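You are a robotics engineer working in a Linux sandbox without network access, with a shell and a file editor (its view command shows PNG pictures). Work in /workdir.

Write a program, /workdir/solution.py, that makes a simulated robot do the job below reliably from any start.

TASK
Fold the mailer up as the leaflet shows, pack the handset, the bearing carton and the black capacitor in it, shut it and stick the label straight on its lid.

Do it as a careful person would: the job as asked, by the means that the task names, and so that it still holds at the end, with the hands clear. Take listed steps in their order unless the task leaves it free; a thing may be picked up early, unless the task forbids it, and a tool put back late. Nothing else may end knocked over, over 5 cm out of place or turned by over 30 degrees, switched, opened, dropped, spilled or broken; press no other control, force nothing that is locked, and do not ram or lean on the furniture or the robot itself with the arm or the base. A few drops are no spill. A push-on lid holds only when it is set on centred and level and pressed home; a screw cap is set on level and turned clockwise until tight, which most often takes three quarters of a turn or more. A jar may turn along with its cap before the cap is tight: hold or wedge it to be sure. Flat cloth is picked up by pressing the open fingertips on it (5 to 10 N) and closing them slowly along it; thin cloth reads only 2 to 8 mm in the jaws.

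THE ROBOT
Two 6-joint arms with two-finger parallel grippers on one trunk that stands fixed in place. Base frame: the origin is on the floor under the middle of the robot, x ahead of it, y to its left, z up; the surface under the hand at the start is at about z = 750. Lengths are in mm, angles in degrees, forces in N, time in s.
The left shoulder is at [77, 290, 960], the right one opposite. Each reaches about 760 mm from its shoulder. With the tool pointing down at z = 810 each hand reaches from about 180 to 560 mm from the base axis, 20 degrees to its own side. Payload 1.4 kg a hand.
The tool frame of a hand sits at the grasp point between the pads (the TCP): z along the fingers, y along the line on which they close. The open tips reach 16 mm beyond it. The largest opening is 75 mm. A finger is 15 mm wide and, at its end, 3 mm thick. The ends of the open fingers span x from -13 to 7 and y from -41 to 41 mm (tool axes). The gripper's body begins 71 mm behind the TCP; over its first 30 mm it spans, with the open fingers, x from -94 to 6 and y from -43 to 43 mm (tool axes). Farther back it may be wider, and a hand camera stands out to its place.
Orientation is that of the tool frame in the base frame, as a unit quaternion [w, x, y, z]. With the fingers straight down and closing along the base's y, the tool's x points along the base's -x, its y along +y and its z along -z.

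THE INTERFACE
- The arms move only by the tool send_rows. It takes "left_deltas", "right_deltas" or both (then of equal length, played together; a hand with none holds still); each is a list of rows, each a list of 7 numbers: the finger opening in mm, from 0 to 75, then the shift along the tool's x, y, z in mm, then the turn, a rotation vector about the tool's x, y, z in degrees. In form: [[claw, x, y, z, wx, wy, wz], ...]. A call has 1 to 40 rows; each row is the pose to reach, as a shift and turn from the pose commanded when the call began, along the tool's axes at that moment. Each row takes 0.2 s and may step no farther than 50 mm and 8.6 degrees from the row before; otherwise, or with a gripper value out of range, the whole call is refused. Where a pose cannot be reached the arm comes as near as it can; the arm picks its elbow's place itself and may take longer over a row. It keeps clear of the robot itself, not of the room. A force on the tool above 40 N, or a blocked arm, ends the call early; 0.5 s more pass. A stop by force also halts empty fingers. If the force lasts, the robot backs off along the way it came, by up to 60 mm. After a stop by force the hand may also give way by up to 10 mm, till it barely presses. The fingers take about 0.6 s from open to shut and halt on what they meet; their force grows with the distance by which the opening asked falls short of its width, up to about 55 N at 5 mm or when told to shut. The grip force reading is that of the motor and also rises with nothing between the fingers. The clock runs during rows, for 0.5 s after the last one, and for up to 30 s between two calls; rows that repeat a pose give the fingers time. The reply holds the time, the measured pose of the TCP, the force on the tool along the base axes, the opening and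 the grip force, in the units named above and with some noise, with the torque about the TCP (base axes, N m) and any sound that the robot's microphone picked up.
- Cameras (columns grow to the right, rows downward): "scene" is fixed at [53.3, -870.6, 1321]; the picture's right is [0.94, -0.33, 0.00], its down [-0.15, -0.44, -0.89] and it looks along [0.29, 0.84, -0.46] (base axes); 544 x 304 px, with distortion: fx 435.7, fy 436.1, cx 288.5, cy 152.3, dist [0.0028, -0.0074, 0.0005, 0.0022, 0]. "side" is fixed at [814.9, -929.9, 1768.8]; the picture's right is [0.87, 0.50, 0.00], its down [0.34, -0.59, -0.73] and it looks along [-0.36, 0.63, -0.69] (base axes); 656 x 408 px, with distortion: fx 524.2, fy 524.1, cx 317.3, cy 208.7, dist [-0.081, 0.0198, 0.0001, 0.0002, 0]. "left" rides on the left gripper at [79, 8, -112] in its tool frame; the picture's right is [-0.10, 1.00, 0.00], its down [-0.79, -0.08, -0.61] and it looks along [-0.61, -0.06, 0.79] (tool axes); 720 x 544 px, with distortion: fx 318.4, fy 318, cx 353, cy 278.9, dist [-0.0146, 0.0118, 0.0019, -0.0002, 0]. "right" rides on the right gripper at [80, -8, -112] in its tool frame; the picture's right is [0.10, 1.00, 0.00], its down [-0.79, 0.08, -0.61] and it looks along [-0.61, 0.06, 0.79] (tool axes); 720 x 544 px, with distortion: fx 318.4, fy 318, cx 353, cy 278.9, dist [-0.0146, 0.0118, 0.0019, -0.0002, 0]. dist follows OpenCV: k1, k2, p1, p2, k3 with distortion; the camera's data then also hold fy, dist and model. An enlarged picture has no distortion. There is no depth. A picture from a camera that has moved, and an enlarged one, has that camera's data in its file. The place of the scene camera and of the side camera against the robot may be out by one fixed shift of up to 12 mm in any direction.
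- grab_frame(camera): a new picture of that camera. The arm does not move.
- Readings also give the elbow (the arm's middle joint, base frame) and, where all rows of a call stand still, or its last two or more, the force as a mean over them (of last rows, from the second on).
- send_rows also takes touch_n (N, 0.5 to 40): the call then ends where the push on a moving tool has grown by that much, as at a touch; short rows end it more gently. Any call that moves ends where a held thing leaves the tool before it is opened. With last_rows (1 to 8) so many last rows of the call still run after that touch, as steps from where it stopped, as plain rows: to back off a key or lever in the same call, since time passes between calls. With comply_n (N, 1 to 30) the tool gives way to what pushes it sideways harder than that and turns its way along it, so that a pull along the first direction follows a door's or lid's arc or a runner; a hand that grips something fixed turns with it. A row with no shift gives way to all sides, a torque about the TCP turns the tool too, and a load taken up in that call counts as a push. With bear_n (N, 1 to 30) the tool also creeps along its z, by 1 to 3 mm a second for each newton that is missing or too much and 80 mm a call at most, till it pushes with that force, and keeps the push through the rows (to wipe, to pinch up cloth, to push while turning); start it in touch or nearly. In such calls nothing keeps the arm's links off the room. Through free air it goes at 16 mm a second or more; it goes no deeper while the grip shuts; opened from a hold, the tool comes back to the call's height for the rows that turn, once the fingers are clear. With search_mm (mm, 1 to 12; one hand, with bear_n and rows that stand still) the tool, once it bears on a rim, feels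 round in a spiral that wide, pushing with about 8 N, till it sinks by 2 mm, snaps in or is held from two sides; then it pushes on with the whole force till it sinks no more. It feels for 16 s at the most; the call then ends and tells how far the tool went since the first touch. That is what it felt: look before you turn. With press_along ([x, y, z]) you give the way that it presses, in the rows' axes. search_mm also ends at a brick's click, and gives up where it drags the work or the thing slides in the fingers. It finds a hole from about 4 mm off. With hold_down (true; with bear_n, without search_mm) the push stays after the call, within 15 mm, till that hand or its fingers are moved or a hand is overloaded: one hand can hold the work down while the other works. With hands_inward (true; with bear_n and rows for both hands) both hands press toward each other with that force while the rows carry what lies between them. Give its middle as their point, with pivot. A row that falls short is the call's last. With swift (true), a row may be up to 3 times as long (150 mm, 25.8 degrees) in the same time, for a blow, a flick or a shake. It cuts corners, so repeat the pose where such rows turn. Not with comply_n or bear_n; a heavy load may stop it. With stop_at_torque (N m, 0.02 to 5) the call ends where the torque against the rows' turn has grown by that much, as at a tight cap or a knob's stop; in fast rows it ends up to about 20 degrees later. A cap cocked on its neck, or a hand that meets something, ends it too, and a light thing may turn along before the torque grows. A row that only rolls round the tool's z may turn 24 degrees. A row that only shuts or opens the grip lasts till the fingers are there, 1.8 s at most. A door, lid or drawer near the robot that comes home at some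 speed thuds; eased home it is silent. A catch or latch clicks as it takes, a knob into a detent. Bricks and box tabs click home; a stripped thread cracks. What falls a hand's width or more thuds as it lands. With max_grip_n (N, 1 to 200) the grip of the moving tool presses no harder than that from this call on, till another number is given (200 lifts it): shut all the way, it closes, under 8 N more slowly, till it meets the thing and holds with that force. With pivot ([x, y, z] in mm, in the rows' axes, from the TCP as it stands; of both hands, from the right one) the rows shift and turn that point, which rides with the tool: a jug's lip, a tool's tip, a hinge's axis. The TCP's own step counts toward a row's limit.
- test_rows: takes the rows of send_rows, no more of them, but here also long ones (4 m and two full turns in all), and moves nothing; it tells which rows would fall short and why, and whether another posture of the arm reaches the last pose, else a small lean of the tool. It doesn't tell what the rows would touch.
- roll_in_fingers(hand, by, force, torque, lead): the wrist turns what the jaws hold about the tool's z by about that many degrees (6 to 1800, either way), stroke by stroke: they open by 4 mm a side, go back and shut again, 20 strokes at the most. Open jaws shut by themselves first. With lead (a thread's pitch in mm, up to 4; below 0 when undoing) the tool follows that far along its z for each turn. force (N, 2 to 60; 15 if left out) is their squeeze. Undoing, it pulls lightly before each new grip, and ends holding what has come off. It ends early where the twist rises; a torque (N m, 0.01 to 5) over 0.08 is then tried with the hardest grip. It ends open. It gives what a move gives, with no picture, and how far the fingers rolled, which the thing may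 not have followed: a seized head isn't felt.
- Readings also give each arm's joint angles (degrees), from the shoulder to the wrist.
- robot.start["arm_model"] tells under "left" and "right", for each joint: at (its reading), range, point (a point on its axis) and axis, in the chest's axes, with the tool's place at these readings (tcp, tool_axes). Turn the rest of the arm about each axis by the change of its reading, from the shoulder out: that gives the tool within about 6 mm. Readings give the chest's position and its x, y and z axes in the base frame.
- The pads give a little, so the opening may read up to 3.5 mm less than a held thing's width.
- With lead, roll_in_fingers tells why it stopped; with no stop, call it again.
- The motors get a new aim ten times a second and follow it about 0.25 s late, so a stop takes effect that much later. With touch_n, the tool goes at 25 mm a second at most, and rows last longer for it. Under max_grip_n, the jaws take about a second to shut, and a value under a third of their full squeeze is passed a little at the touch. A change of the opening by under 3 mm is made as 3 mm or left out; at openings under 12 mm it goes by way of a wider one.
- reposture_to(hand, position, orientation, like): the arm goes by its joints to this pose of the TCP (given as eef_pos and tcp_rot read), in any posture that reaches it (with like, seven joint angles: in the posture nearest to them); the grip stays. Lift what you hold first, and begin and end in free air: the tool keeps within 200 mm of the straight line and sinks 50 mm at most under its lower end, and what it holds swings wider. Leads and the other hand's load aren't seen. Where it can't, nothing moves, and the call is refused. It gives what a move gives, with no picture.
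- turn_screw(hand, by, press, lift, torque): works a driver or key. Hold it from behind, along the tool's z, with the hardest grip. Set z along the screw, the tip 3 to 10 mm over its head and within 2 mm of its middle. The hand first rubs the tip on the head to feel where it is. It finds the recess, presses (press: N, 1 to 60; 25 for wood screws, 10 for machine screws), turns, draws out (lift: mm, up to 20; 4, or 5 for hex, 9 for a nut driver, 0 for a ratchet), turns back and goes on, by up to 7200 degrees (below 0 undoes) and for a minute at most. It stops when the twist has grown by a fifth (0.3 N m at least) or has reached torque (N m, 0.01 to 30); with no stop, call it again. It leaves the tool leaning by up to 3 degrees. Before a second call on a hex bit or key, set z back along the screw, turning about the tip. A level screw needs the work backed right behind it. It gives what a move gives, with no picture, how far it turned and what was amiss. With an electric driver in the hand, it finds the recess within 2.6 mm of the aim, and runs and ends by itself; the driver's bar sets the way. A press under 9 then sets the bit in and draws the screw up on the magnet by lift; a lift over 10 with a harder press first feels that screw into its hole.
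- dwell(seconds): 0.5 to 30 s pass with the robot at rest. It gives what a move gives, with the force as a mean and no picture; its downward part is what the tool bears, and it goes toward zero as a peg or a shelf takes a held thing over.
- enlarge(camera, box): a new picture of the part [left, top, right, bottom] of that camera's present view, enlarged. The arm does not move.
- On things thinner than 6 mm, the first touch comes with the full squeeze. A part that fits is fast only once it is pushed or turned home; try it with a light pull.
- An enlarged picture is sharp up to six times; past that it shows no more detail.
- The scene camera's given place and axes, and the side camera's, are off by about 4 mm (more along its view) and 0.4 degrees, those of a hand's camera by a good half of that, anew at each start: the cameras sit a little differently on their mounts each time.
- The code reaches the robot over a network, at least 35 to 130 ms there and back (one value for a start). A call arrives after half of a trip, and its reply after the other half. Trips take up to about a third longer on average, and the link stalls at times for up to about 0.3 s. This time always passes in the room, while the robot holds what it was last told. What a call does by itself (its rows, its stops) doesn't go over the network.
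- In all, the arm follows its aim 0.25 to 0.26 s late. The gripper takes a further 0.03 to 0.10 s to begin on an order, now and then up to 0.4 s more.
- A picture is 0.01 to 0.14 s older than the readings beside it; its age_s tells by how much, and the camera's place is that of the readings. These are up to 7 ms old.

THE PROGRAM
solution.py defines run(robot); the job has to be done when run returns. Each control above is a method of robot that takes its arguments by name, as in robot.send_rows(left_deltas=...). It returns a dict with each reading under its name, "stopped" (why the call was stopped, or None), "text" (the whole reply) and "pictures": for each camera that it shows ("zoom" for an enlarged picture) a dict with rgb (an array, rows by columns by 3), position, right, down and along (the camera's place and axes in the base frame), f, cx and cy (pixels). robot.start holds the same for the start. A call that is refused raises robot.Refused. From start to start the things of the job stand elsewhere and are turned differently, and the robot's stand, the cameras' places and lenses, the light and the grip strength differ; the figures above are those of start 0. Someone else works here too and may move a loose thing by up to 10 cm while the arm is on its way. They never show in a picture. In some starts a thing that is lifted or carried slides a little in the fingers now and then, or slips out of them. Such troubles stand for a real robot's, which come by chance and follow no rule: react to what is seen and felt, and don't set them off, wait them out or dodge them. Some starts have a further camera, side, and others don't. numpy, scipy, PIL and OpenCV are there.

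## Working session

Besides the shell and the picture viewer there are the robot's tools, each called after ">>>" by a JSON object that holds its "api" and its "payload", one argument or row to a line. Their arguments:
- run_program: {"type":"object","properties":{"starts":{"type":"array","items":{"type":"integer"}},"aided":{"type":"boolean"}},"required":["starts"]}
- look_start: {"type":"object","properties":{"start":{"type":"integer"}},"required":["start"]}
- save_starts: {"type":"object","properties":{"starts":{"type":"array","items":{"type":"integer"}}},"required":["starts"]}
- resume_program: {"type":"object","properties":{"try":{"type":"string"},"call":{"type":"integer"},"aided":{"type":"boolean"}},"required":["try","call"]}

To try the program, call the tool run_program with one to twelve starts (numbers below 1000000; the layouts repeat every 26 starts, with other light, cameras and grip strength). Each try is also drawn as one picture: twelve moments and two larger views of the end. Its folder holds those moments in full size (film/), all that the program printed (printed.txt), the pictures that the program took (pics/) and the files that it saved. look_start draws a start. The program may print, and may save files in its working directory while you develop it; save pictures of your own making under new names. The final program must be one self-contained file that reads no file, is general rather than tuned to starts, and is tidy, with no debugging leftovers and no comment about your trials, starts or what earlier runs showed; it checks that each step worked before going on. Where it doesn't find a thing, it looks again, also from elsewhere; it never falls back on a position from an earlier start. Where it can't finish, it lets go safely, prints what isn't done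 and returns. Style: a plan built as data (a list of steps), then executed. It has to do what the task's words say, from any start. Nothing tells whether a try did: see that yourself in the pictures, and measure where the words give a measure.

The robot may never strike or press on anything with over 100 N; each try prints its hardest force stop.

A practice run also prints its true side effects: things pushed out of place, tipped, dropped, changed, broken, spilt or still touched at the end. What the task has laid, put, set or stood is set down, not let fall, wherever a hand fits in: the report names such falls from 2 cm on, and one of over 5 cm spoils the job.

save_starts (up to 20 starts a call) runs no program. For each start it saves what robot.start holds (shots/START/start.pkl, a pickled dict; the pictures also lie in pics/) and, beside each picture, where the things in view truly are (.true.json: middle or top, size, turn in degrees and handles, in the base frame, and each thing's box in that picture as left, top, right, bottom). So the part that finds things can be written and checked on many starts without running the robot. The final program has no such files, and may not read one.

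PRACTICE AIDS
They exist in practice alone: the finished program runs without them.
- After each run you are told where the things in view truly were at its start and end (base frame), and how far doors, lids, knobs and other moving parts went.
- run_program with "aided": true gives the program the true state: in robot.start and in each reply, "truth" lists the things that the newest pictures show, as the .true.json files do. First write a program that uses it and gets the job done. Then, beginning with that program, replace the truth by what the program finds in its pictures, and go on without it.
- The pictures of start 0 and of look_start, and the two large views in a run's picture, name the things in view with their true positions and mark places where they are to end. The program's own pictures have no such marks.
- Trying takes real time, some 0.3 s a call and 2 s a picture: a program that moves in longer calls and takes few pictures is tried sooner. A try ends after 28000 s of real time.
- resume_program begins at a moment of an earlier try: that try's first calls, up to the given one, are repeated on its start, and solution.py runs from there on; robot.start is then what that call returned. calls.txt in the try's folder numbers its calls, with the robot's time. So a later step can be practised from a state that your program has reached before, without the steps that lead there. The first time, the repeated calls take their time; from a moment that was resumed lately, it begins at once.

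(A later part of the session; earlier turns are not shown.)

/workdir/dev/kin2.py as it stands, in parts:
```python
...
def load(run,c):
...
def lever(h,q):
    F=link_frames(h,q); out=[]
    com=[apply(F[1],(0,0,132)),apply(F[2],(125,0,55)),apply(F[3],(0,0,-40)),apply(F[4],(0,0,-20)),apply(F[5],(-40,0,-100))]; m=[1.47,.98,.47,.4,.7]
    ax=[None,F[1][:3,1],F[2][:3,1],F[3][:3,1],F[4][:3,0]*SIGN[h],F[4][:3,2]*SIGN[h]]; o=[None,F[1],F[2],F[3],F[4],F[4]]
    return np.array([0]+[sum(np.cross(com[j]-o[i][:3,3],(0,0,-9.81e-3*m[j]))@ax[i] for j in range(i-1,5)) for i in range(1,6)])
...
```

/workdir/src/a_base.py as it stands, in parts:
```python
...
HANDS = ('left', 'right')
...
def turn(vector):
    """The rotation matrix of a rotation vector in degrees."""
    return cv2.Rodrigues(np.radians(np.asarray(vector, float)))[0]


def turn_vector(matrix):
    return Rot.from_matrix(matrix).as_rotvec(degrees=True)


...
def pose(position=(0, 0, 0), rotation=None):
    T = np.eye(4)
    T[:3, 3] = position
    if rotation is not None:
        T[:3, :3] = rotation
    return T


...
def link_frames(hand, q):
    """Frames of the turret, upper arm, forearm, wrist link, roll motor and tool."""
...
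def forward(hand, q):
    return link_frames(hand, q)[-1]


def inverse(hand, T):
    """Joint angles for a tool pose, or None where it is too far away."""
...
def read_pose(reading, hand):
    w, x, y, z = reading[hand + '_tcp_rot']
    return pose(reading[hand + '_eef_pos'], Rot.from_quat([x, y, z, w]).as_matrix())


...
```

```bash
cd /workdir; cat > dev/stiff.py <<'E'
import sys,pickle,glob
exec(open('/workdir/src/a_base.py').read()); np.set_printoptions(precision=2,suppress=True,linewidth=200)
def jac(h,q):
    T=forward(h,q); J=np.zeros((6,6))
    for i in range(6):
        d=np.zeros(6); d[i]=.01; U=forward(h,q+d)
        J[:3,i]=(U[:3,3]-T[:3,3])/1000/np.radians(.01); J[3:,i]=turn_vector(U[:3,:3]@T[:3,:3].T)/.01
    return J
for d in ['007_start0','007_start4','009_start0','010_start0','011_start0','014_start4','021_start4']:
    L=pickle.load(open('runs/%s/log.pkl'%d,'rb'))
    for h in HANDS:
        A=[];prev=None
        for l in L:
            if l['kind']!='rows': continue
            r=l['r']; qc=inverse(h,l['state'][0][h]); 
            if qc is None: continue
            q=inverse(h,read_pose(r,h)); tau=jac(h,q).T@np.r_[r[h+'_ft_force'],r[h+'_ft_torque']]
            if prev is not None and abs(qc-prev).max()>.3: A.append(np.r_[q-qc,tau,qc-prev,np.linalg.norm(r[h+'_ft_force'])])
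            prev=qc
        A=np.array(A)
        if len(A)<5: continue
        free=A[A[:,18]<4.5]
        print(d,h,len(A),len(free))
        print('  K',np.array([np.linalg.lstsq(np.radians(A[:,[j]]),A[:,6+j],rcond=None)[0][0] for j in range(6)]),'corr',np.array([np.corrcoef(A[:,j],A[:,6+j])[0,1] for j in range(6)]))
        if len(free)>4:
          S=[np.linalg.lstsq(np.c_[np.sign(free[:,12+j]),np.ones(len(free))],free[:,j],rcond=None)[0] for j in range(6)]
          print('  lag',np.array([s[0] for s in S]),'off',np.array([s[1] for s in S]),'sd',free[:,:6].std(0),'res',np.array([(free[:,j]-S[j][0]*np.sign(free[:,12+j])-S[j][1]).std() for j in range(6)]))
E
python3 dev/stiff.py
```

```text
007_start0 left 28 18
  K [ 46.27 -15.98  46.21 -18.55  -6.85   2.25] corr [ 0.33 -0.42  0.5  -0.18 -0.35  0.08]
  lag [-0.07 -0.67 -0.57 -0.26 -0.23 -0.25] off [-0.08  0.17  0.06 -0.02 -0.09  0.01] sd [0.22 0.78 0.7  0.45 0.48 0.31] res [0.21 0.47 0.45 0.37 0.43 0.19]
007_start0 right 30 25
  K [ 20.56 -12.93  60.42 -30.35  -2.55  -1.1 ] corr [ 0.25 -0.44  0.66 -0.34 -0.12 -0.07]
  lag [-0.18 -0.3  -0.05 -0.2  -0.32 -0.32] off [-0.02  0.22 -0.17  0.13 -0.07  0.05] sd [0.24 0.61 0.54 0.46 0.4  0.37] res [0.16 0.53 0.54 0.42 0.25 0.2 ]
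007_start4 left 28 21
  K [ 32.45 -11.37  59.18 -38.73   5.04  -0.23] corr [ 0.31 -0.4   0.55 -0.35  0.2   0.04]
  lag [-0.12 -0.42 -0.34 -0.1  -0.29 -0.39] off [ 0.03  0.3  -0.03  0.04  0.    0.05] sd [0.2  0.79 0.62 0.44 0.37 0.44] res [0.16 0.67 0.52 0.43 0.24 0.22]
007_start4 right 28 19
  K [ 35.99 -15.73  77.17 -56.89   3.83   0.32] corr [ 0.27 -0.36  0.74 -0.55  0.08  0.04]
  lag [-0.2  -0.43 -0.12 -0.19 -0.18 -0.31] off [ 0.01  0.04 -0.2   0.17  0.05  0.09] sd [0.25 0.73 0.52 0.4  0.33 0.35] res [0.15 0.59 0.51 0.35 0.28 0.17]
009_start0 left 30 21
  K [62.06 40.03 66.69 19.86 13.63  8.34] corr [0.92 0.72 0.75 0.59 0.78 0.68]
  lag [-0.2  -0.65 -0.32 -0.31 -0.32 -0.25] off [-0.05  0.09  0.01  0.07  0.47  0.01] sd [0.32 0.68 0.41 0.42 0.66 0.42] res [0.26 0.29 0.25 0.3  0.59 0.36]
010_start0 left 13 10
  K [10.26 21.4  78.12 21.47  5.38 10.66] corr [0.24 0.43 0.71 0.28 0.28 0.82]
  lag [-0.24 -0.55 -0.23 -0.13 -0.08 -0.37] off [-0.02  0.36 -0.14  0.21 -0.31  0.03] sd [0.25 0.66 0.37 0.26 0.19 0.38] res [0.09 0.36 0.29 0.22 0.17 0.06]
011_start0 left 16 9
  K [62.41 37.16 78.56 20.56 12.52  9.6 ] corr [0.96 0.6  0.76 0.68 0.93 0.93]
  lag [-0.19 -0.79 -0.54 -0.12 -0.1  -0.39] off [ 0.02  0.04 -0.06  0.33 -0.34  0.25] sd [0.24 0.69 0.62 0.41 0.58 0.38] res [0.15 0.18 0.31 0.39 0.57 0.13]
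014_start4 left 7 6
  K [10.29  1.06 12.5  -0.51  6.03  0.56] corr [ 0.74 -0.23  0.13  0.35  0.34  0.12]
  lag [-0.35 -2.88  0.33 -0.48 -0.16 -0.52] off [ 0.23 -5.15 -1.44  6.64  0.08  0.2 ] sd [0.42 5.32 1.78 6.97 0.36 0.54] res [0.25 4.48 1.75 6.96 0.34 0.38]
021_start4 left 12 12
  K [16.42 10.8  50.57 17.97  7.01  4.16] corr [0.43 0.33 0.78 0.94 0.52 0.59]
  lag [-0.19 -0.39 -0.27 -0.51 -0.38 -0.39] off [ 0.08 -0.2   0.19 -0.2   0.05  0.15] sd [0.21 0.55 0.32 0.58 0.43 0.41] res [0.09 0.39 0.17 0.28 0.21 0.11]
```

```bash
cd /workdir; python3 dev/kin2.py; cat exp/e3.py
```

```text
007_start0 left 26 K [  79.13    8.13 -111.62] [0.29 0.25 0.2 ] fk-read [-0.05 -0.04  0.04] [0.27 0.23 0.22]
(0, 0, 0) [ 1.83 -1.69  2.62 -4.41  2.41 -0.83 -0.5  -1.11  0.98 -0.31 -0.09 -0.05  0.    0.    0.  ] rms [1.97 3.7  1.66 2.48 2.06 1.33]
(1, 0, 0) [ -0.17  -0.69   0.78  -3.7    1.78  -2.61  -1.24   2.32   0.12  -0.14   0.12   0.16 -16.14  -7.19  -3.04] rms [0.84 1.14 1.45 0.71 0.6  0.92]
(1, 1, 0) [ -0.11  -1.09   0.3   -3.64   1.84  -2.54  -1.27   2.05   0.46  -0.11   0.07   0.12 -15.91  -6.74  -3.71  -0.     0.03   0.06   0.53   0.07   0.04] rms [0.81 1.15 1.46 0.58 0.32 0.94]
(1, 1, 1) [ -0.12  -1.15   0.13  -3.59   1.84  -2.55  -1.27   2.06   0.45  -0.1    0.08   0.13 -15.92  -6.85  -4.    -0.     0.04   0.09   0.67  -0.29   0.    -0.    -0.05   0.01  -0.07   0.09   0.05] rms [0.8  1.16 1.42 0.59 0.35 0.93]
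007_start0 right 25 K [  79.09   -7.31 -111.64] [0.21 0.18 0.23] fk-read [-0.01  0.02  0.01] [0.26 0.18 0.22]
(0, 0, 0) [ 1.28 -1.97  3.05 -3.88  1.73  0.93 -2.73 -0.5  -1.59  0.03 -0.07  0.05  0.    0.    0.  ] rms [1.   1.72 1.59 1.45 1.25 0.7 ]
(1, 0, 0) [  0.35  -0.61   0.75  -3.     1.65   0.01  -3.01  -0.63  -0.35   0.    -0.14  -0.   -10.03   1.94  -0.22] rms [0.82 0.95 0.69 0.71 0.76 0.64]
(1, 1, 0) [  0.39  -0.93  -0.29  -2.92   1.69   0.07  -2.89  -1.16   0.39   0.03  -0.09   0.03 -10.07   1.63   0.45   0.     0.03   0.2    0.38   0.37   0.25] rms [0.69 0.89 0.55 0.58 0.51 0.65]
(1, 1, 1) [  0.38  -0.94  -0.31  -2.84   1.69   0.05  -2.88  -1.22   0.45   0.03  -0.09   0.03 -10.11   1.71   0.24   0.     0.04   0.19   0.13   0.01   0.02  -0.    -0.04  -0.01   0.12   0.09   0.25] rms [0.66 0.9  0.56 0.54 0.49 0.65]
007_start4 left 26 K [  79.26    8.12 -111.68] [0.3  0.27 0.34] fk-read [0.04 0.01 0.05] [0.17 0.3  0.25]
(0, 0, 0) [-0.79  1.13 -1.07  2.39 -0.6  -1.93  0.38  1.12 -1.93  0.12 -0.06 -0.06  0.    0.    0.  ] rms [0.69 1.95 1.32 0.75 0.81 1.  ]
(1, 0, 0) [ 0.1   0.08  0.32  2.13 -0.29 -1.12 -0.54  1.35 -2.95  0.06 -0.15 -0.09  8.22  2.98 -2.35] rms [0.63 1.04 0.93 0.52 0.5  1.02]
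(1, 1, 0) [ 0.11 -0.4   0.11  2.14 -0.27 -1.11 -0.54  1.29 -2.91  0.09 -0.15 -0.09  8.65  2.75 -3.26  0.    0.03  0.05  0.25  0.37  0.3 ] rms [0.56 1.1  0.89 0.49 0.5  1.  ]
(1, 1, 1) [ 0.09 -0.38  0.19  2.09 -0.28 -1.13 -0.56  1.26 -2.89  0.09 -0.15 -0.09  8.6   2.63 -3.16 -0.    0.03  0.03  0.16  0.21  0.02  0.   -0.02  0.01  0.09  0.03  0.24] rms [0.56 1.1  0.88 0.51 0.46 1.01]
007_start4 right 26 K [  79.     -7.35 -111.63] [0.3  0.23 0.24] fk-read [ 0.1  -0.1  -0.01] [0.19 0.25 0.3 ]
(0, 0, 0) [ 0.45 -0.16  0.25 -0.08  0.85 -3.91  1.67 -2.31  0.91 -0.21  0.19  0.06  0.    0.    0.  ] rms [1.15 1.33 0.93 0.62 0.64 0.82]
(1, 0, 0) [ 0.06 -0.42  0.54 -0.07  0.72 -4.25  1.74 -1.93  0.49 -0.19  0.15  0.03 -0.38  3.32 -1.  ] rms [0.94 1.27 1.   0.52 0.56 0.8 ]
(1, 1, 0) [ 0.09 -1.53 -0.23 -0.01  0.73 -4.21  1.87 -1.72  0.33 -0.15  0.18  0.05  0.66  3.6  -3.22  0.    0.07  0.17  0.4   0.32 -0.3 ] rms [0.8  1.21 0.85 0.48 0.47 0.81]
(1, 1, 1) [ 0.1  -1.54 -0.04 -0.08  0.73 -4.21  1.83 -1.67  0.27 -0.15  0.16  0.04  0.76  3.6  -3.36 -0.    0.07  0.14  0.32 -0.75 -0.03 -0.   -0.06 -0.    0.11  0.27 -0.24] rms [0.77 1.2  0.86 0.46 0.43 0.79]
def run(robot):
    x=X(robot)
    R=rx(-20)@DOWN; tip=(-1,38,16); Rr=rz(40)@DOWN
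    tgo(x,left=at((337,133,800),R,tip),right=at((337,-110,800),Rr),gr=0)
    tgo(x,right=at((337,-110,750),Rr),mm=10)
    tgo(x,left=at((337,133,758),R,tip),mm=10,tip=tip)
    x.zoom('scene',(337,100,780),90,'a0')
    tgo(x,left=at((337,123,758),R,tip),mm=3,tip=tip)
    tgo(x,left=at((337,113,758),R,tip),mm=3,tip=tip)
    tgo(x,left=at((337,105,758),R,tip),mm=3,tip=tip)
    x.zoom('scene',(337,100,780),90,'a1'); x.angles()
    tgo(x,left=at((337,105,775),R,tip),mm=3,tip=tip)
    x.zoom('scene',(337,100,780),90,'a2'); x.angles()
    tgo(x,left=at((337,105,785),R,tip),mm=3,tip=tip)
    x.zoom('scene',(337,100,780),90,'a3'); x.angles()
```

```bash
cd /workdir; cat exp/e2.py; cat > dev/kin3.py <<'E'
exec(open('dev/kin2.py').read().split("if __name__")[0])
for run,c in (('007_start0',(337,-90)),('007_start4',(437,10))):
  DD=load(run,c)
  for h in HANDS:
    D=DD[h]; K=pose(np.mean([d[1][:3,3] for d in D],0),Rot.from_matrix([d[1][:3,:3] for d in D]).mean().as_matrix()); print(run,h)
    Q=np.array([d[0] for d in D]); S=np.sign(np.diff(Q,axis=0,prepend=Q[:1]))
    L=[lever(h,d[0]) for d in D]; C0=np.array([0,.04,.12,.4,.3,.2])
    for name in ('base','readpose','tilt','backlash','scale','links','all'):
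        def res(x,show=False):
            r=[]
            for (q,Kp,C,T,i),l,sg in zip(D,L,S):
                if name!='base': q=inverse(h,T)
                e=x[15:]
                dq=x[:6]+C0*l
                if name in('backlash','all'): dq=dq+e[:6]*sg
                if name in('scale','all'): dq=dq+e[6:12]*(q-Q.mean(0))/50
                B=pose(x[12:15],turn([e[12],e[13],0]) if name in('tilt','all') else None)
                F=link_frames(h,q+dq); Tm=F[-1].copy()
                if name in('links','all'): Tm[:3,3]+=F[1][:3,:3]@e[14:17]*3+F[2][:3,:3]@e[17:20]*3+F[3][:3,:3]@e[20:23]*3
                Cm=B@Tm@K@pose(x[6:9],turn(x[9:12]))
                r.append(np.r_[Cm[:3,3]-C[:3,3],turn_vector(Cm[:3,:3]@C[:3,:3].T)*4])
            if show: return np.array(r)
            return np.r_[np.ravel(r),x[:6]/10,x[6:9]/5,x[9:12]/.6,x[12:15]/30,x[15:]/1]
        s=least_squares(res,np.zeros(38),loss='soft_l1'); e=s.x[15:]; print(' ',name,'rms',res(s.x,1).std(0),e[abs(e)>1e-4] if name!='all' else '', s.x[6:9])
E
python3 dev/kin3.py
```

```text
def run(robot):
    x=X(robot); rng=np.random.default_rng(1)
    M=[t for t in robot.start['truth'] if t['name']=='mailer'][0]['centre']; M=np.array(M)
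    park={'left':pose((250,380,950),DOWN),'right':pose((250,-420,950),DOWN)}
    x.go(**park,quiet=True)
    for h in HANDS:
        k=0; s=SIGN[h]
        while k<26:
            R=rz(rng.uniform(-100,100)-s*30)@ry(rng.uniform(-35,30))@rx(rng.uniform(-50,50))@DOWN
            p=M+[rng.uniform(-60,160),rng.uniform(-130,130),rng.uniform(70,190)]
            T=pose(p,R)
            if min(joint_margin(h,blend(x.cmd[h],T,t)) for t in np.linspace(0,1,15))<3: continue
            pts=[(80,0,-112),(-94,50,-71),(-94,-50,-71),(0,40,16),(0,-40,16),(-44,0,-200)]
            P=np.vstack([apply(blend(x.cmd[h],T,t),pts) for t in np.linspace(0.2,1,8)])
            if P[:,2].min()<800 or P[:,0].min()<190 or P[:,0].max()>M[0]+300 or ((P[:,1]<M[1]-230)&(P[:,2]<880)).any(): continue
            c=apply(T,(80,0,-112)); d=R@[-.47,0,.88]
            if d[2]>-.65: continue
            hit=c+d*(763-c[2])/d[2]-M
            if not(-70<hit[0]<200 and abs(hit[1])<100) or c[2]<930: continue
            x.go(**{h:T},quiet=True,deg=8,mm=40); x.pic(h,'%s%02d'%(h,k)); k+=1
        x.go(**{h:pose((300,s*200,930),DOWN)},quiet=True)
        x.go(**{h:park[h]},quiet=True)
    if M[0]<340:
        c=robot.start['pictures']['scene']; p=np.array((330,-400,960))
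        x.go(right=pose(p,DOWN)); x.zoom('scene',p+(30,0,60),170,'g0'); x.zoom('scene',p+(10,0,20),80,'g0z')
        x.go(right=pose(p,rz(60)@DOWN)); x.zoom('scene',p+(0,0,60),170,'g1'); x.zoom('scene',p+(0,0,20),90,'g1z')Traceback (most recent call last):
  File "/workdir/dev/kin3.py", line 1, in <module>
    exec(open('dev/kin2.py').read().split("if __name__")[0])
    ~~~~^^^^^^^^^^^^^^^^^^^^^^^^^^^^^^^^^^^^^^^^^^^^^^^^^^^^
  File "<string>", line 1
    exec(open('dev/pnp.py').read().split("
                                         ^
SyntaxError: unterminated string literal (detected at line 1)
```

```bash
cd /workdir; sed -i '1s/.*/exec(open("dev\/kin2.py").read().rsplit("if __name__",1)[0])/' dev/kin3.py; python3 dev/kin3.py
```

```text
007_start0 left
  base rms [0.81 1.17 1.46 0.65 0.33 0.92] [] [-0.95  2.06  0.32]
  readpose rms [0.8  1.18 1.46 0.72 0.32 0.93] [] [-0.92  2.05  0.34]
  tilt rms [0.78 1.05 0.43 0.46 0.35 0.62] [ 0.38 -0.97] [-0.63  1.5   0.95]
  backlash rms [0.8  1.15 1.45 0.74 0.33 0.93] [-0.03 -0.   -0.02 -0.01 -0.   -0.02] [-0.94  2.22  0.1 ]
  scale rms [0.82 1.22 1.41 0.7  0.34 0.82] [ 0.2  -0.16 -0.14 -0.19  0.07 -0.05] [-0.89  1.71  0.66]
  links rms [0.93 0.95 1.26 0.72 0.3  0.92] [-0.   -0.11 -0.24 -0.17 -0.11 -0.07 -1.41 -0.11  0.48] [-1.03  2.81 -0.58]
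  all rms [0.67 0.88 0.43 0.45 0.29 0.52]  [-0.64  2.4  -0.21]
007_start0 right
  base rms [0.68 0.89 0.58 0.6  0.5  0.65] [] [-2.69 -1.06  0.36]
  readpose rms [0.66 0.92 0.55 0.59 0.51 0.66] [] [-2.77 -0.91  0.18]
  tilt rms [0.67 0.83 0.46 0.59 0.51 0.65] [-0.23 -0.15] [-2.83 -0.91  0.4 ]
  backlash rms [0.59 0.71 0.52 0.52 0.52 0.4 ] [-0.13 -0.03 -0.02 -0.03 -0.05 -0.06] [-2.86 -0.45 -0.05]
  scale rms [0.55 0.77 0.54 0.59 0.5  0.5 ] [-0.62 -0.14 -0.07 -0.03 -0.02 -0.04] [-2.76 -0.37 -0.64]
  links rms [0.58 0.79 0.5  0.58 0.5  0.66] [-0.01  0.09 -0.09 -0.88  0.09 -0.18 -0.18  0.09 -0.18] [-2.74 -0.07 -0.9 ]
  all rms [0.54 0.56 0.33 0.45 0.46 0.36]  [-2.88 -0.08 -0.47]
007_start4 left
  base rms [0.53 1.14 0.9  0.47 0.51 1.01] [] [-0.02  1.18 -2.93]
  readpose rms [0.57 1.14 0.86 0.47 0.52 1.02] [] [-0.    1.08 -2.84]
  tilt rms [0.66 0.8  0.5  0.43 0.46 0.53] [ 0.9  -0.51] [ 0.1   1.36 -3.64]
  backlash rms [0.59 1.12 0.84 0.43 0.5  1.  ] [-0.04 -0.03 -0.    0.01 -0.04 -0.03] [-0.02  1.3  -3.13]
  scale rms [0.57 1.08 0.8  0.51 0.49 0.99] [-0.36 -0.03  0.18  0.21 -0.06 -0.05] [-0.    1.23 -3.14]
  links rms [0.62 1.03 0.86 0.47 0.52 1.01] [-0.    0.02 -0.25  0.15  0.02  0.05 -0.55  0.02 -0.2 ] [-0.01  1.29 -3.07]
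  all rms [0.59 0.68 0.36 0.39 0.43 0.5 ]  [ 0.21  2.14 -4.73]
007_start4 right
  base rms [0.84 1.22 0.88 0.45 0.45 0.81] [] [ 1.9  -2.01  0.37]
  readpose rms [0.8  1.19 0.92 0.48 0.48 0.79] [] [ 1.91 -2.01  0.35]
  tilt rms [0.69 1.1  0.47 0.45 0.45 0.6 ] [-0.59 -0.3 ] [ 1.69 -1.76  0.12]
  backlash rms [0.68 0.85 0.87 0.49 0.47 0.69] [-0.13 -0.04 -0.03 -0.01 -0.03  0.02] [ 1.87 -1.61 -0.02]
  scale rms [0.76 1.19 0.9  0.5  0.5  0.78] [-0.02  0.24  0.07  0.03 -0.03  0.01] [ 1.88 -1.89  0.23]
  links rms [0.71 1.16 0.9  0.49 0.48 0.79] [-0.01  0.14  0.44 -0.43  0.14 -0.09 -0.08  0.14  0.33] [ 1.89 -1.8   0.07]
  all rms [0.58 0.67 0.4  0.42 0.43 0.46]  [ 1.72 -0.73 -1.05]
```

```bash
cd /workdir && ls -la && ls src exp dev runs
```

```text
total 60
drwxr-xr-x  9 agent agent  4096 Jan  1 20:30 .
drwxr-xr-x 22 root  root   4096 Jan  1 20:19 ..
-rw-r--r--  1 agent agent   935 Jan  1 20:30 build.py
drwxr-xr-x  2 agent agent  4096 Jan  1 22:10 dev
drwxr-xr-x  2 agent agent  4096 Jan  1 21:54 exp
drwxr-xr-x  2 agent agent  4096 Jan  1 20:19 pics
drwxr-xr-x 25 agent agent  4096 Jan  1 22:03 runs
drwxr-xr-x 28 agent agent  4096 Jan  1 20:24 shots
-rw-r--r--  1 agent agent 10300 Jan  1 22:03 solution.py
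drwxr-xr-x  2 agent agent  4096 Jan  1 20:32 src
drwxr-xr-x  3 agent agent  4096 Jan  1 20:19 start0
dev:
arm0.py
geo.py
kin1.py
kin2.py
kin3.py
lg.py
m.png
mont.py
n.png
pnp.py
rect.py
stiff.py
summ.py

exp:
e1.py
e10.py
e11.py
e12.py
e13.py
e2.py
e3.py
e4.py
e5.py
e6.py
e7.py
e8.py
e9.py

runs:
003_start0
004_start0
005_start0
006_start0
007_start0
007_start4
008_start0
009_start0
010_start0
011_start0
012_start4
013_start4
014_start4
015_start4
016_start4
017_start0
018_start4
019_start4
020_start4
021_start4
022_start4
023_start0
024_start0

src:
a_base.py
b_model.py
x_exp.py
```

```bash
cd /workdir && cat src/a_base.py src/b_model.py src/x_exp.py build.py
```

```text
import numpy as np
import cv2
from scipy.spatial.transform import Rotation as Rot

HANDS = ('left', 'right')
SIGN = {'left': 1, 'right': -1}
DOWN = np.diag([-1.0, 1.0, -1.0])
JOINT_RANGE = np.array([[-148, 173], [-88, 118], [2, 175], [-88, 88], [2, 178], [-118, 118]], float)


def rx(deg):
    c, s = np.cos(np.radians(deg)), np.sin(np.radians(deg))
    return np.array([[1, 0, 0], [0, c, -s], [0, s, c]])


def ry(deg):
    c, s = np.cos(np.radians(deg)), np.sin(np.radians(deg))
    return np.array([[c, 0, s], [0, 1, 0], [-s, 0, c]])


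def rz(deg):
    c, s = np.cos(np.radians(deg)), np.sin(np.radians(deg))
    return np.array([[c, -s, 0], [s, c, 0], [0, 0, 1]])


def turn(vector):
    """The rotation matrix of a rotation vector in degrees."""
    return cv2.Rodrigues(np.radians(np.asarray(vector, float)))[0]


def turn_vector(matrix):
    return Rot.from_matrix(matrix).as_rotvec(degrees=True)


def unit(v):
    v = np.asarray(v, float)
    return v / np.linalg.norm(v)


def pose(position=(0, 0, 0), rotation=None):
    T = np.eye(4)
    T[:3, 3] = position
    if rotation is not None:
        T[:3, :3] = rotation
    return T


def inv(T):
    return pose(-T[:3, :3].T @ T[:3, 3], T[:3, :3].T)


def apply(T, points):
    return np.asarray(points, float) @ T[:3, :3].T + T[:3, 3]


def blend(A, B, t):
    w = turn_vector(A[:3, :3].T @ B[:3, :3])
    return pose(A[:3, 3] + t * (B[:3, 3] - A[:3, 3]), A[:3, :3] @ turn(w * t))


def gap(A, B):
    """Distance in mm and angle in degrees between two poses."""
    return np.linalg.norm(B[:3, 3] - A[:3, 3]), np.linalg.norm(turn_vector(A[:3, :3].T @ B[:3, :3]))


def link_frames(hand, q):
    """Frames of the turret, upper arm, forearm, wrist link, roll motor and tool."""
    s = SIGN[hand]
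    turret = pose((60, 300 * s, 960), rz(-s * q[0]))
    upper = turret @ pose((20, 0, 0), ry(q[1]))
    fore = upper @ pose((0, 0, 264), ry(q[2] - 90))
    wrist = fore @ pose((245, 0, 60), ry(q[3] - 90))
    motor = wrist @ pose((0, 0, -74), rx(s * (q[4] - 90)))
    tool = motor @ pose(rotation=rz(s * q[5])) @ pose((-44, 0, -166.3), DOWN)
    return turret, upper, fore, wrist, motor, tool


def forward(hand, q):
    return link_frames(hand, q)[-1]


def inverse(hand, T):
    """Joint angles for a tool pose, or None where it is too far away."""
    s = SIGN[hand]
    w = apply(T, (-44, 0, -166.3)) - (60, 300 * s, 960)
    yaw = np.degrees(np.arctan2(w[1], w[0]))
    M = rz(-yaw) @ T[:3, :3] @ DOWN
    pitch = np.arctan2(M[0, 2], M[2, 2])
    side = np.degrees(np.arcsin(np.clip(-M[1, 2], -1, 1)))
    roll = np.degrees(np.arctan2(M[1, 0], M[1, 1]))
    r = np.hypot(w[0], w[1]) - 20 + 74 * np.sin(pitch)
    z = w[2] + 74 * np.cos(pitch)
    fore = np.hypot(245, 60)
    c = (r * r + z * z - 264 ** 2 - fore ** 2) / (2 * 264 * fore)
    if abs(c) > 1:
        return None
    bend = np.arccos(c)
    q2 = np.degrees(np.arctan2(r, z) - np.arctan2(fore * np.sin(bend), 264 + fore * c))
    q3 = np.degrees(bend + np.arctan2(60, 245))
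    return np.array([-s * yaw, q2, q3, 180 + np.degrees(pitch) - q2 - q3, 90 + s * side, s * roll])


def joint_margin(hand, T):
    """Degrees left to the nearest joint limit or to the stretched elbow; below 0 out of reach."""
    q = inverse(hand, T)
    if q is None:
        return -90.0
    return min((q - JOINT_RANGE[:, 0]).min(), (JOINT_RANGE[:, 1] - q).min(), q[2] - 24)


def read_pose(reading, hand):
    w, x, y, z = reading[hand + '_tcp_rot']
    return pose(reading[hand + '_eef_pos'], Rot.from_quat([x, y, z, w]).as_matrix())


def read_joints(reading, hand):
    return np.delete(np.array(reading[hand + '_joint angles'], float), 2)
BOARD_Z = 762.0
CARD = 1.6


def mirrored(points):
    return [(x, -y) for x, y in points[::-1]]


def build_panels():
    """The flat blank in its own frame: name -> (parent, point on the crease, fold axis, outline)."""
    notch = [(-118 + 10.5 * np.sin(a), -10.5 * np.cos(a)) for a in np.linspace(0, np.pi, 7)]
    corner = [(263 + 22 * np.sin(a), 51 + 22 * np.cos(a)) for a in np.linspace(0, np.pi / 2, 5)]
    ear = [(58, 83.3), (58.2, 131), (62.1, 135), (101, 135), (114.8, 110.6), (116.4, 83.3)]
    wing = [(121, 77.5), (121.7, 86.4), (125.6, 96), (131.3, 104.1), (139, 111.8), (152.5, 121.8),
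            (166.7, 130.8), (204.8, 130.8), (223.3, 77.5)]
    panels = {
        'floor': (None, None, None, [(-56, -86), (-56, 86), (56, 86), (56, -86)]),
        'front': ('floor', (-56, 0), (0, 1), [(-56, 83.3), (-56, -83.3), (-118, -83.3)] + notch + [(-118, 83.3)]),
        'back': ('floor', (56, 0), (0, -1), [(56, -83.3), (56, 83.3), (118, 83.3), (118, -83.3)]),
        'lid': ('back', (118, 0), (0, -1), [(118, -77.5), (118, 77.5), (228.3, 77.5), (228.3, -77.5)]),
        'tuck': ('lid', (228.3, 0), (0, -1), [(228.3, -73), (228.3, 73)] + corner + mirrored(corner)),
    }
    for side, s in (('L', 1), ('R', -1)):
        for name, parent, crease, outline in (
                ('front_ear', 'front', 83.3, [(-x, y) for x, y in ear[::-1]]),
                ('back_ear', 'back', 83.3, ear),
                ('outer', 'floor', 86, [(-57, 86), (-57, 147.6), (57, 147.6), (57, 86)]),
                ('top', 'outer' + side, 147.8, [(-53.7, 147.8), (-53.7, 152.6), (53.7, 152.6), (53.7, 147.8)]),
                ('inner', 'top' + side, 152.6, [(-53.7, 152.6), (-51, 212.6), (51, 212.6), (53.7, 152.6)]),
                ('wing', 'lid', 77.5, wing)):
            panels[name + side] = (parent, (0, s * crease), (s, 0), outline if s > 0 else mirrored(outline))
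    return {name: (parent, point, axis, np.array(outline, float))
            for name, (parent, point, axis, outline) in panels.items()}


PANELS = build_panels()
CREASES = [name for name in PANELS if name != 'floor']


def panel_poses(floor, angles):
    """For every panel, the map from flat blank coordinates to the base frame."""
    poses = {'floor': floor}
    for name in CREASES:
        parent, point, axis, _ = PANELS[name]
        angle = angles.get(name, 0.0)
        R = rx(axis[0] * angle) if axis[0] else ry(axis[1] * angle)
        p = np.array([point[0], point[1], 0.0])
        poses[name] = poses[parent] @ pose(p - R @ p, R)
    return poses


def inside(outline, points):
    """Which of the 2-d points lie in the polygon."""
    a, b = outline[:, None, :], np.roll(outline, -1, 0)[:, None, :]
    x, y = points[:, 0], points[:, 1]
    dy = b[..., 1] - a[..., 1]
    cross = a[..., 0] + (y - a[..., 1]) * (b[..., 0] - a[..., 0]) / np.where(dy == 0, 1e-9, dy)
    return (((a[..., 1] > y) != (b[..., 1] > y)) & (x < cross)).sum(0) % 2 == 1
import pickle, os
np.set_printoptions(precision=1, suppress=True, linewidth=200)
class X:
    def __init__(s, robot, state=None):
        s.robot=robot; s.r=robot.start; s.n=0; s.log=[]
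        s.cmd={h:read_pose(s.r,h) for h in HANDS}; s.grip={h:75. for h in HANDS}
        if state: s.cmd,s.grip,s.n=state
    def note(s,r,kind):
        s.n+=1; s.last=r
        if 'left_eef_pos' in r: s.r=r
        s.log.append(dict(n=s.n,kind=kind,r={k:v for k,v in r.items() if k!='pictures'},state=({h:s.cmd[h].copy() for h in HANDS},dict(s.grip),s.n)))
        pickle.dump(s.log,open('log.pkl','wb'))
    def go(s, left=None, right=None, gl=None, gr=None, mm=25, deg=6, hold=0, quiet=False, **kw):
        P={h:(p if isinstance(p,list) else [p]) for h,p in (('left',left),('right',right)) if p is not None}
        for h,g in (('left',gl),('right',gr)):
            if g is not None:
                s.grip[h]=g; P.setdefault(h,[s.cmd[h]])
        K=max(len(p) for p in P.values())
        P={h:[s.cmd[h]]+p+[p[-1]]*(K-len(p)) for h,p in P.items()}
        rows={h:[] for h in P}
        for k in range(K):
            n=max(int(np.ceil(max(gap(p[k],p[k+1])[0]/mm,gap(p[k],p[k+1])[1]/deg,1e-3))) for p in P.values())
            for h,p in P.items(): rows[h]+=[blend(p[k],p[k+1],(i+1)/n) for i in range(n)]
        for h in P:
            rows[h]+=[rows[h][-1]]*hold
            m=min(joint_margin(h,T) for T in rows[h])
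            if m<0.5: print('!!! margin',h,m,[inverse(h,T) for T in rows[h] if joint_margin(h,T)==m][:1])
        N=len(rows[h])
        for a in range(0,N,40):
            args={}
            for h in P:
                D=[inv(s.cmd[h])@T for T in rows[h][a:a+40]]
                args[h+'_deltas']=[[float(s.grip[h]),*map(float,d[:3,3]),*map(float,turn_vector(d[:3,:3]))] for d in D]
                s.cmd[h]=rows[h][a:a+40][-1]
            r=s.robot.test_rows(**args); s.note(r,'test')
            if 'every row' not in r['text']: print('  TEXT test',s.n,r['text'][:400])
            r=s.robot.send_rows(**args,**kw); s.note(r,'rows')
            t=r['text'].split('clock')[0].strip()
            if r['stopped'] or t: print('  TEXT',r['stopped'],t)
            if r['stopped']:
                for h in P: s.cmd[h]=read_pose(r,h)
                break
        if not quiet:
            for h in P:
                T=read_pose(r,h)
                print(s.n,'t%.0f'%r['clock'],h[0],T[:3,3],'err',T[:3,3]-s.cmd[h][:3,3],turn_vector(T[:3,:3]@s.cmd[h][:3,:3].T),'F',np.array(r[h+'_ft_force']),'w',r[h+'_gripper_width'])
        return r
    def pic(s,cam,name=None,box=None):
        r=s.robot.enlarge(camera=cam,box=[float(b) for b in box]) if box is not None else s.robot.grab_frame(camera=cam)
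        s.note(r,'pic'); p=r['pictures']['zoom' if box is not None else cam]
        if name:
            cv2.imwrite(name+'.png',p['rgb'][:,:,::-1]); p['reading']={k:v for k,v in s.r.items() if k not in('pictures','truth','text')}; p['truth']=r.get('truth'); p['cam']=cam; pickle.dump(p,open(name+'.pkl','wb'))
        return p
    def zoom(s,cam,point,half,name=None):
        c=s.robot.start['pictures'][cam] if cam in s.robot.start.get('pictures',{}) else CAMS[cam]
        d=np.array(point,float)-c['position']; z=d@c['along']
        u=c['cx']+c['f']*(d@c['right'])/z; v=c['cy']+c['f']*(d@c['down'])/z; w=half*c['f']/z
        H,W=c['rgb'].shape[:2] if 'rgb' in c else c['shape']; h=w*H/W
        u=np.clip(u,w,W-w); v=np.clip(v,h,H-h)
        return s.pic(cam,name,[u-w,v-h,u+w,v+h])
    def angles(s):
        t=s.last.get('truth') or []
        if isinstance(t,dict): t=t['things']
        out=[]
        for o in t:
            if 'now' in o: out.append('%s %.0f'%(''.join(w[0] for w in o['name'].split()[1:]),o['now']))
            elif o['name']=='mailer': out.append('M %s yaw %s tilt %s'%(o['centre'],o['yaw']+90,o['tilt']))
        print('    ',', '.join(sorted(out)))
CAL0={'left':([-0.17,-0.69,0.78,-3.7,1.78,-2.61],[-16.14,-7.19,-3.04]),'right':([0.35,-0.61,0.75,-3.,1.65,0.01],[-10.03,1.94,-0.22])}
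def t2r(h,T):
    dq,b=CAL0[h]; q=inverse(h,pose(-np.array(b))@T)
    if q is None: raise ValueError('out of reach %s %s'%(h,T[:3,3]))
    return forward(h,q-dq)
def r2t(h,T):
    dq,b=CAL0[h]; return pose(b)@forward(h,inverse(h,T)+dq)
def at(point,R,tip=(0,0,16)): return pose(np.array(point,float)-R@np.array(tip,float),R)
def tgo(x,left=None,right=None,tip=None,**kw):
    c=lambda h,p: None if p is None else [t2r(h,T) for T in (p if isinstance(p,list) else [p])]
    r=x.go(left=c('left',left),right=c('right',right),quiet=True,**kw)
    for h,p in (('left',left),('right',right)):
        if p is not None:
            T=r2t(h,read_pose(r,h)); C=r2t(h,x.cmd[h]); t=(0,0,16) if tip is None else tip
            print(x.n,h[0],'tip',apply(T,t),'err',apply(T,t)-apply(C,t),'F',np.array(r[h+'_ft_force']),'w',r[h+'_gripper_width'])
    return r
def truth(x,name):
    for t in x.last.get('truth') or []:
        if t['name']==name: return t
def Mpose(x):
    t=truth(x,'mailer'); return pose(t['centre'],rz(t['yaw']+90))
CAL4={'left':([0.1,0.08,0.32,2.13,-0.29,-1.12],[8.22,2.98,-2.35]),'right':([0.06,-0.42,0.54,-0.07,0.72,-4.25],[-0.38,3.32,-1])}
import io,contextlib
def qgo(x,**k):
    b=io.StringIO()
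    with contextlib.redirect_stdout(b): r=tgo(x,**k)
    for l in b.getvalue().split('\n'):
        if '!!!' in l or 'TEXT' in l: print(l)
    return r
import sys, pickle, re
import numpy as np
parts=[a for a in sys.argv[1:] if not a.startswith('@')]
out='\n\n'.join(open(p).read() for p in parts)
for a in sys.argv[1:]:
    if a.startswith('@'):   # @run:call  -> embed state
        run,call=a[1:].split(':')
        import glob,base64
        d=glob.glob('runs/%s_*'%run)[0]
        log=pickle.load(open(d+'/log.pkl','rb'))
        st=[l for l in log if l['n']==int(call)][0]['state']
        out+='\nimport base64\nSTATE=pickle.loads(base64.b64decode(%r))\n'%base64.b64encode(pickle.dumps(st))
        s=pickle.load(open('shots/%d/start.pkl'%(int(d.split('start')[1].split('_')[0])%26),'rb'))
        cams={c:{**{k:v for k,v in p.items() if k!='rgb'},'shape':p['rgb'].shape[:2]} for c,p in s['pictures'].items()}
        out+='CAMS=pickle.loads(base64.b64decode(%r))\n'%base64.b64encode(pickle.dumps(cams))
        print(d)
open('solution.py','w').write(out)
compile(out,'s','exec')
```

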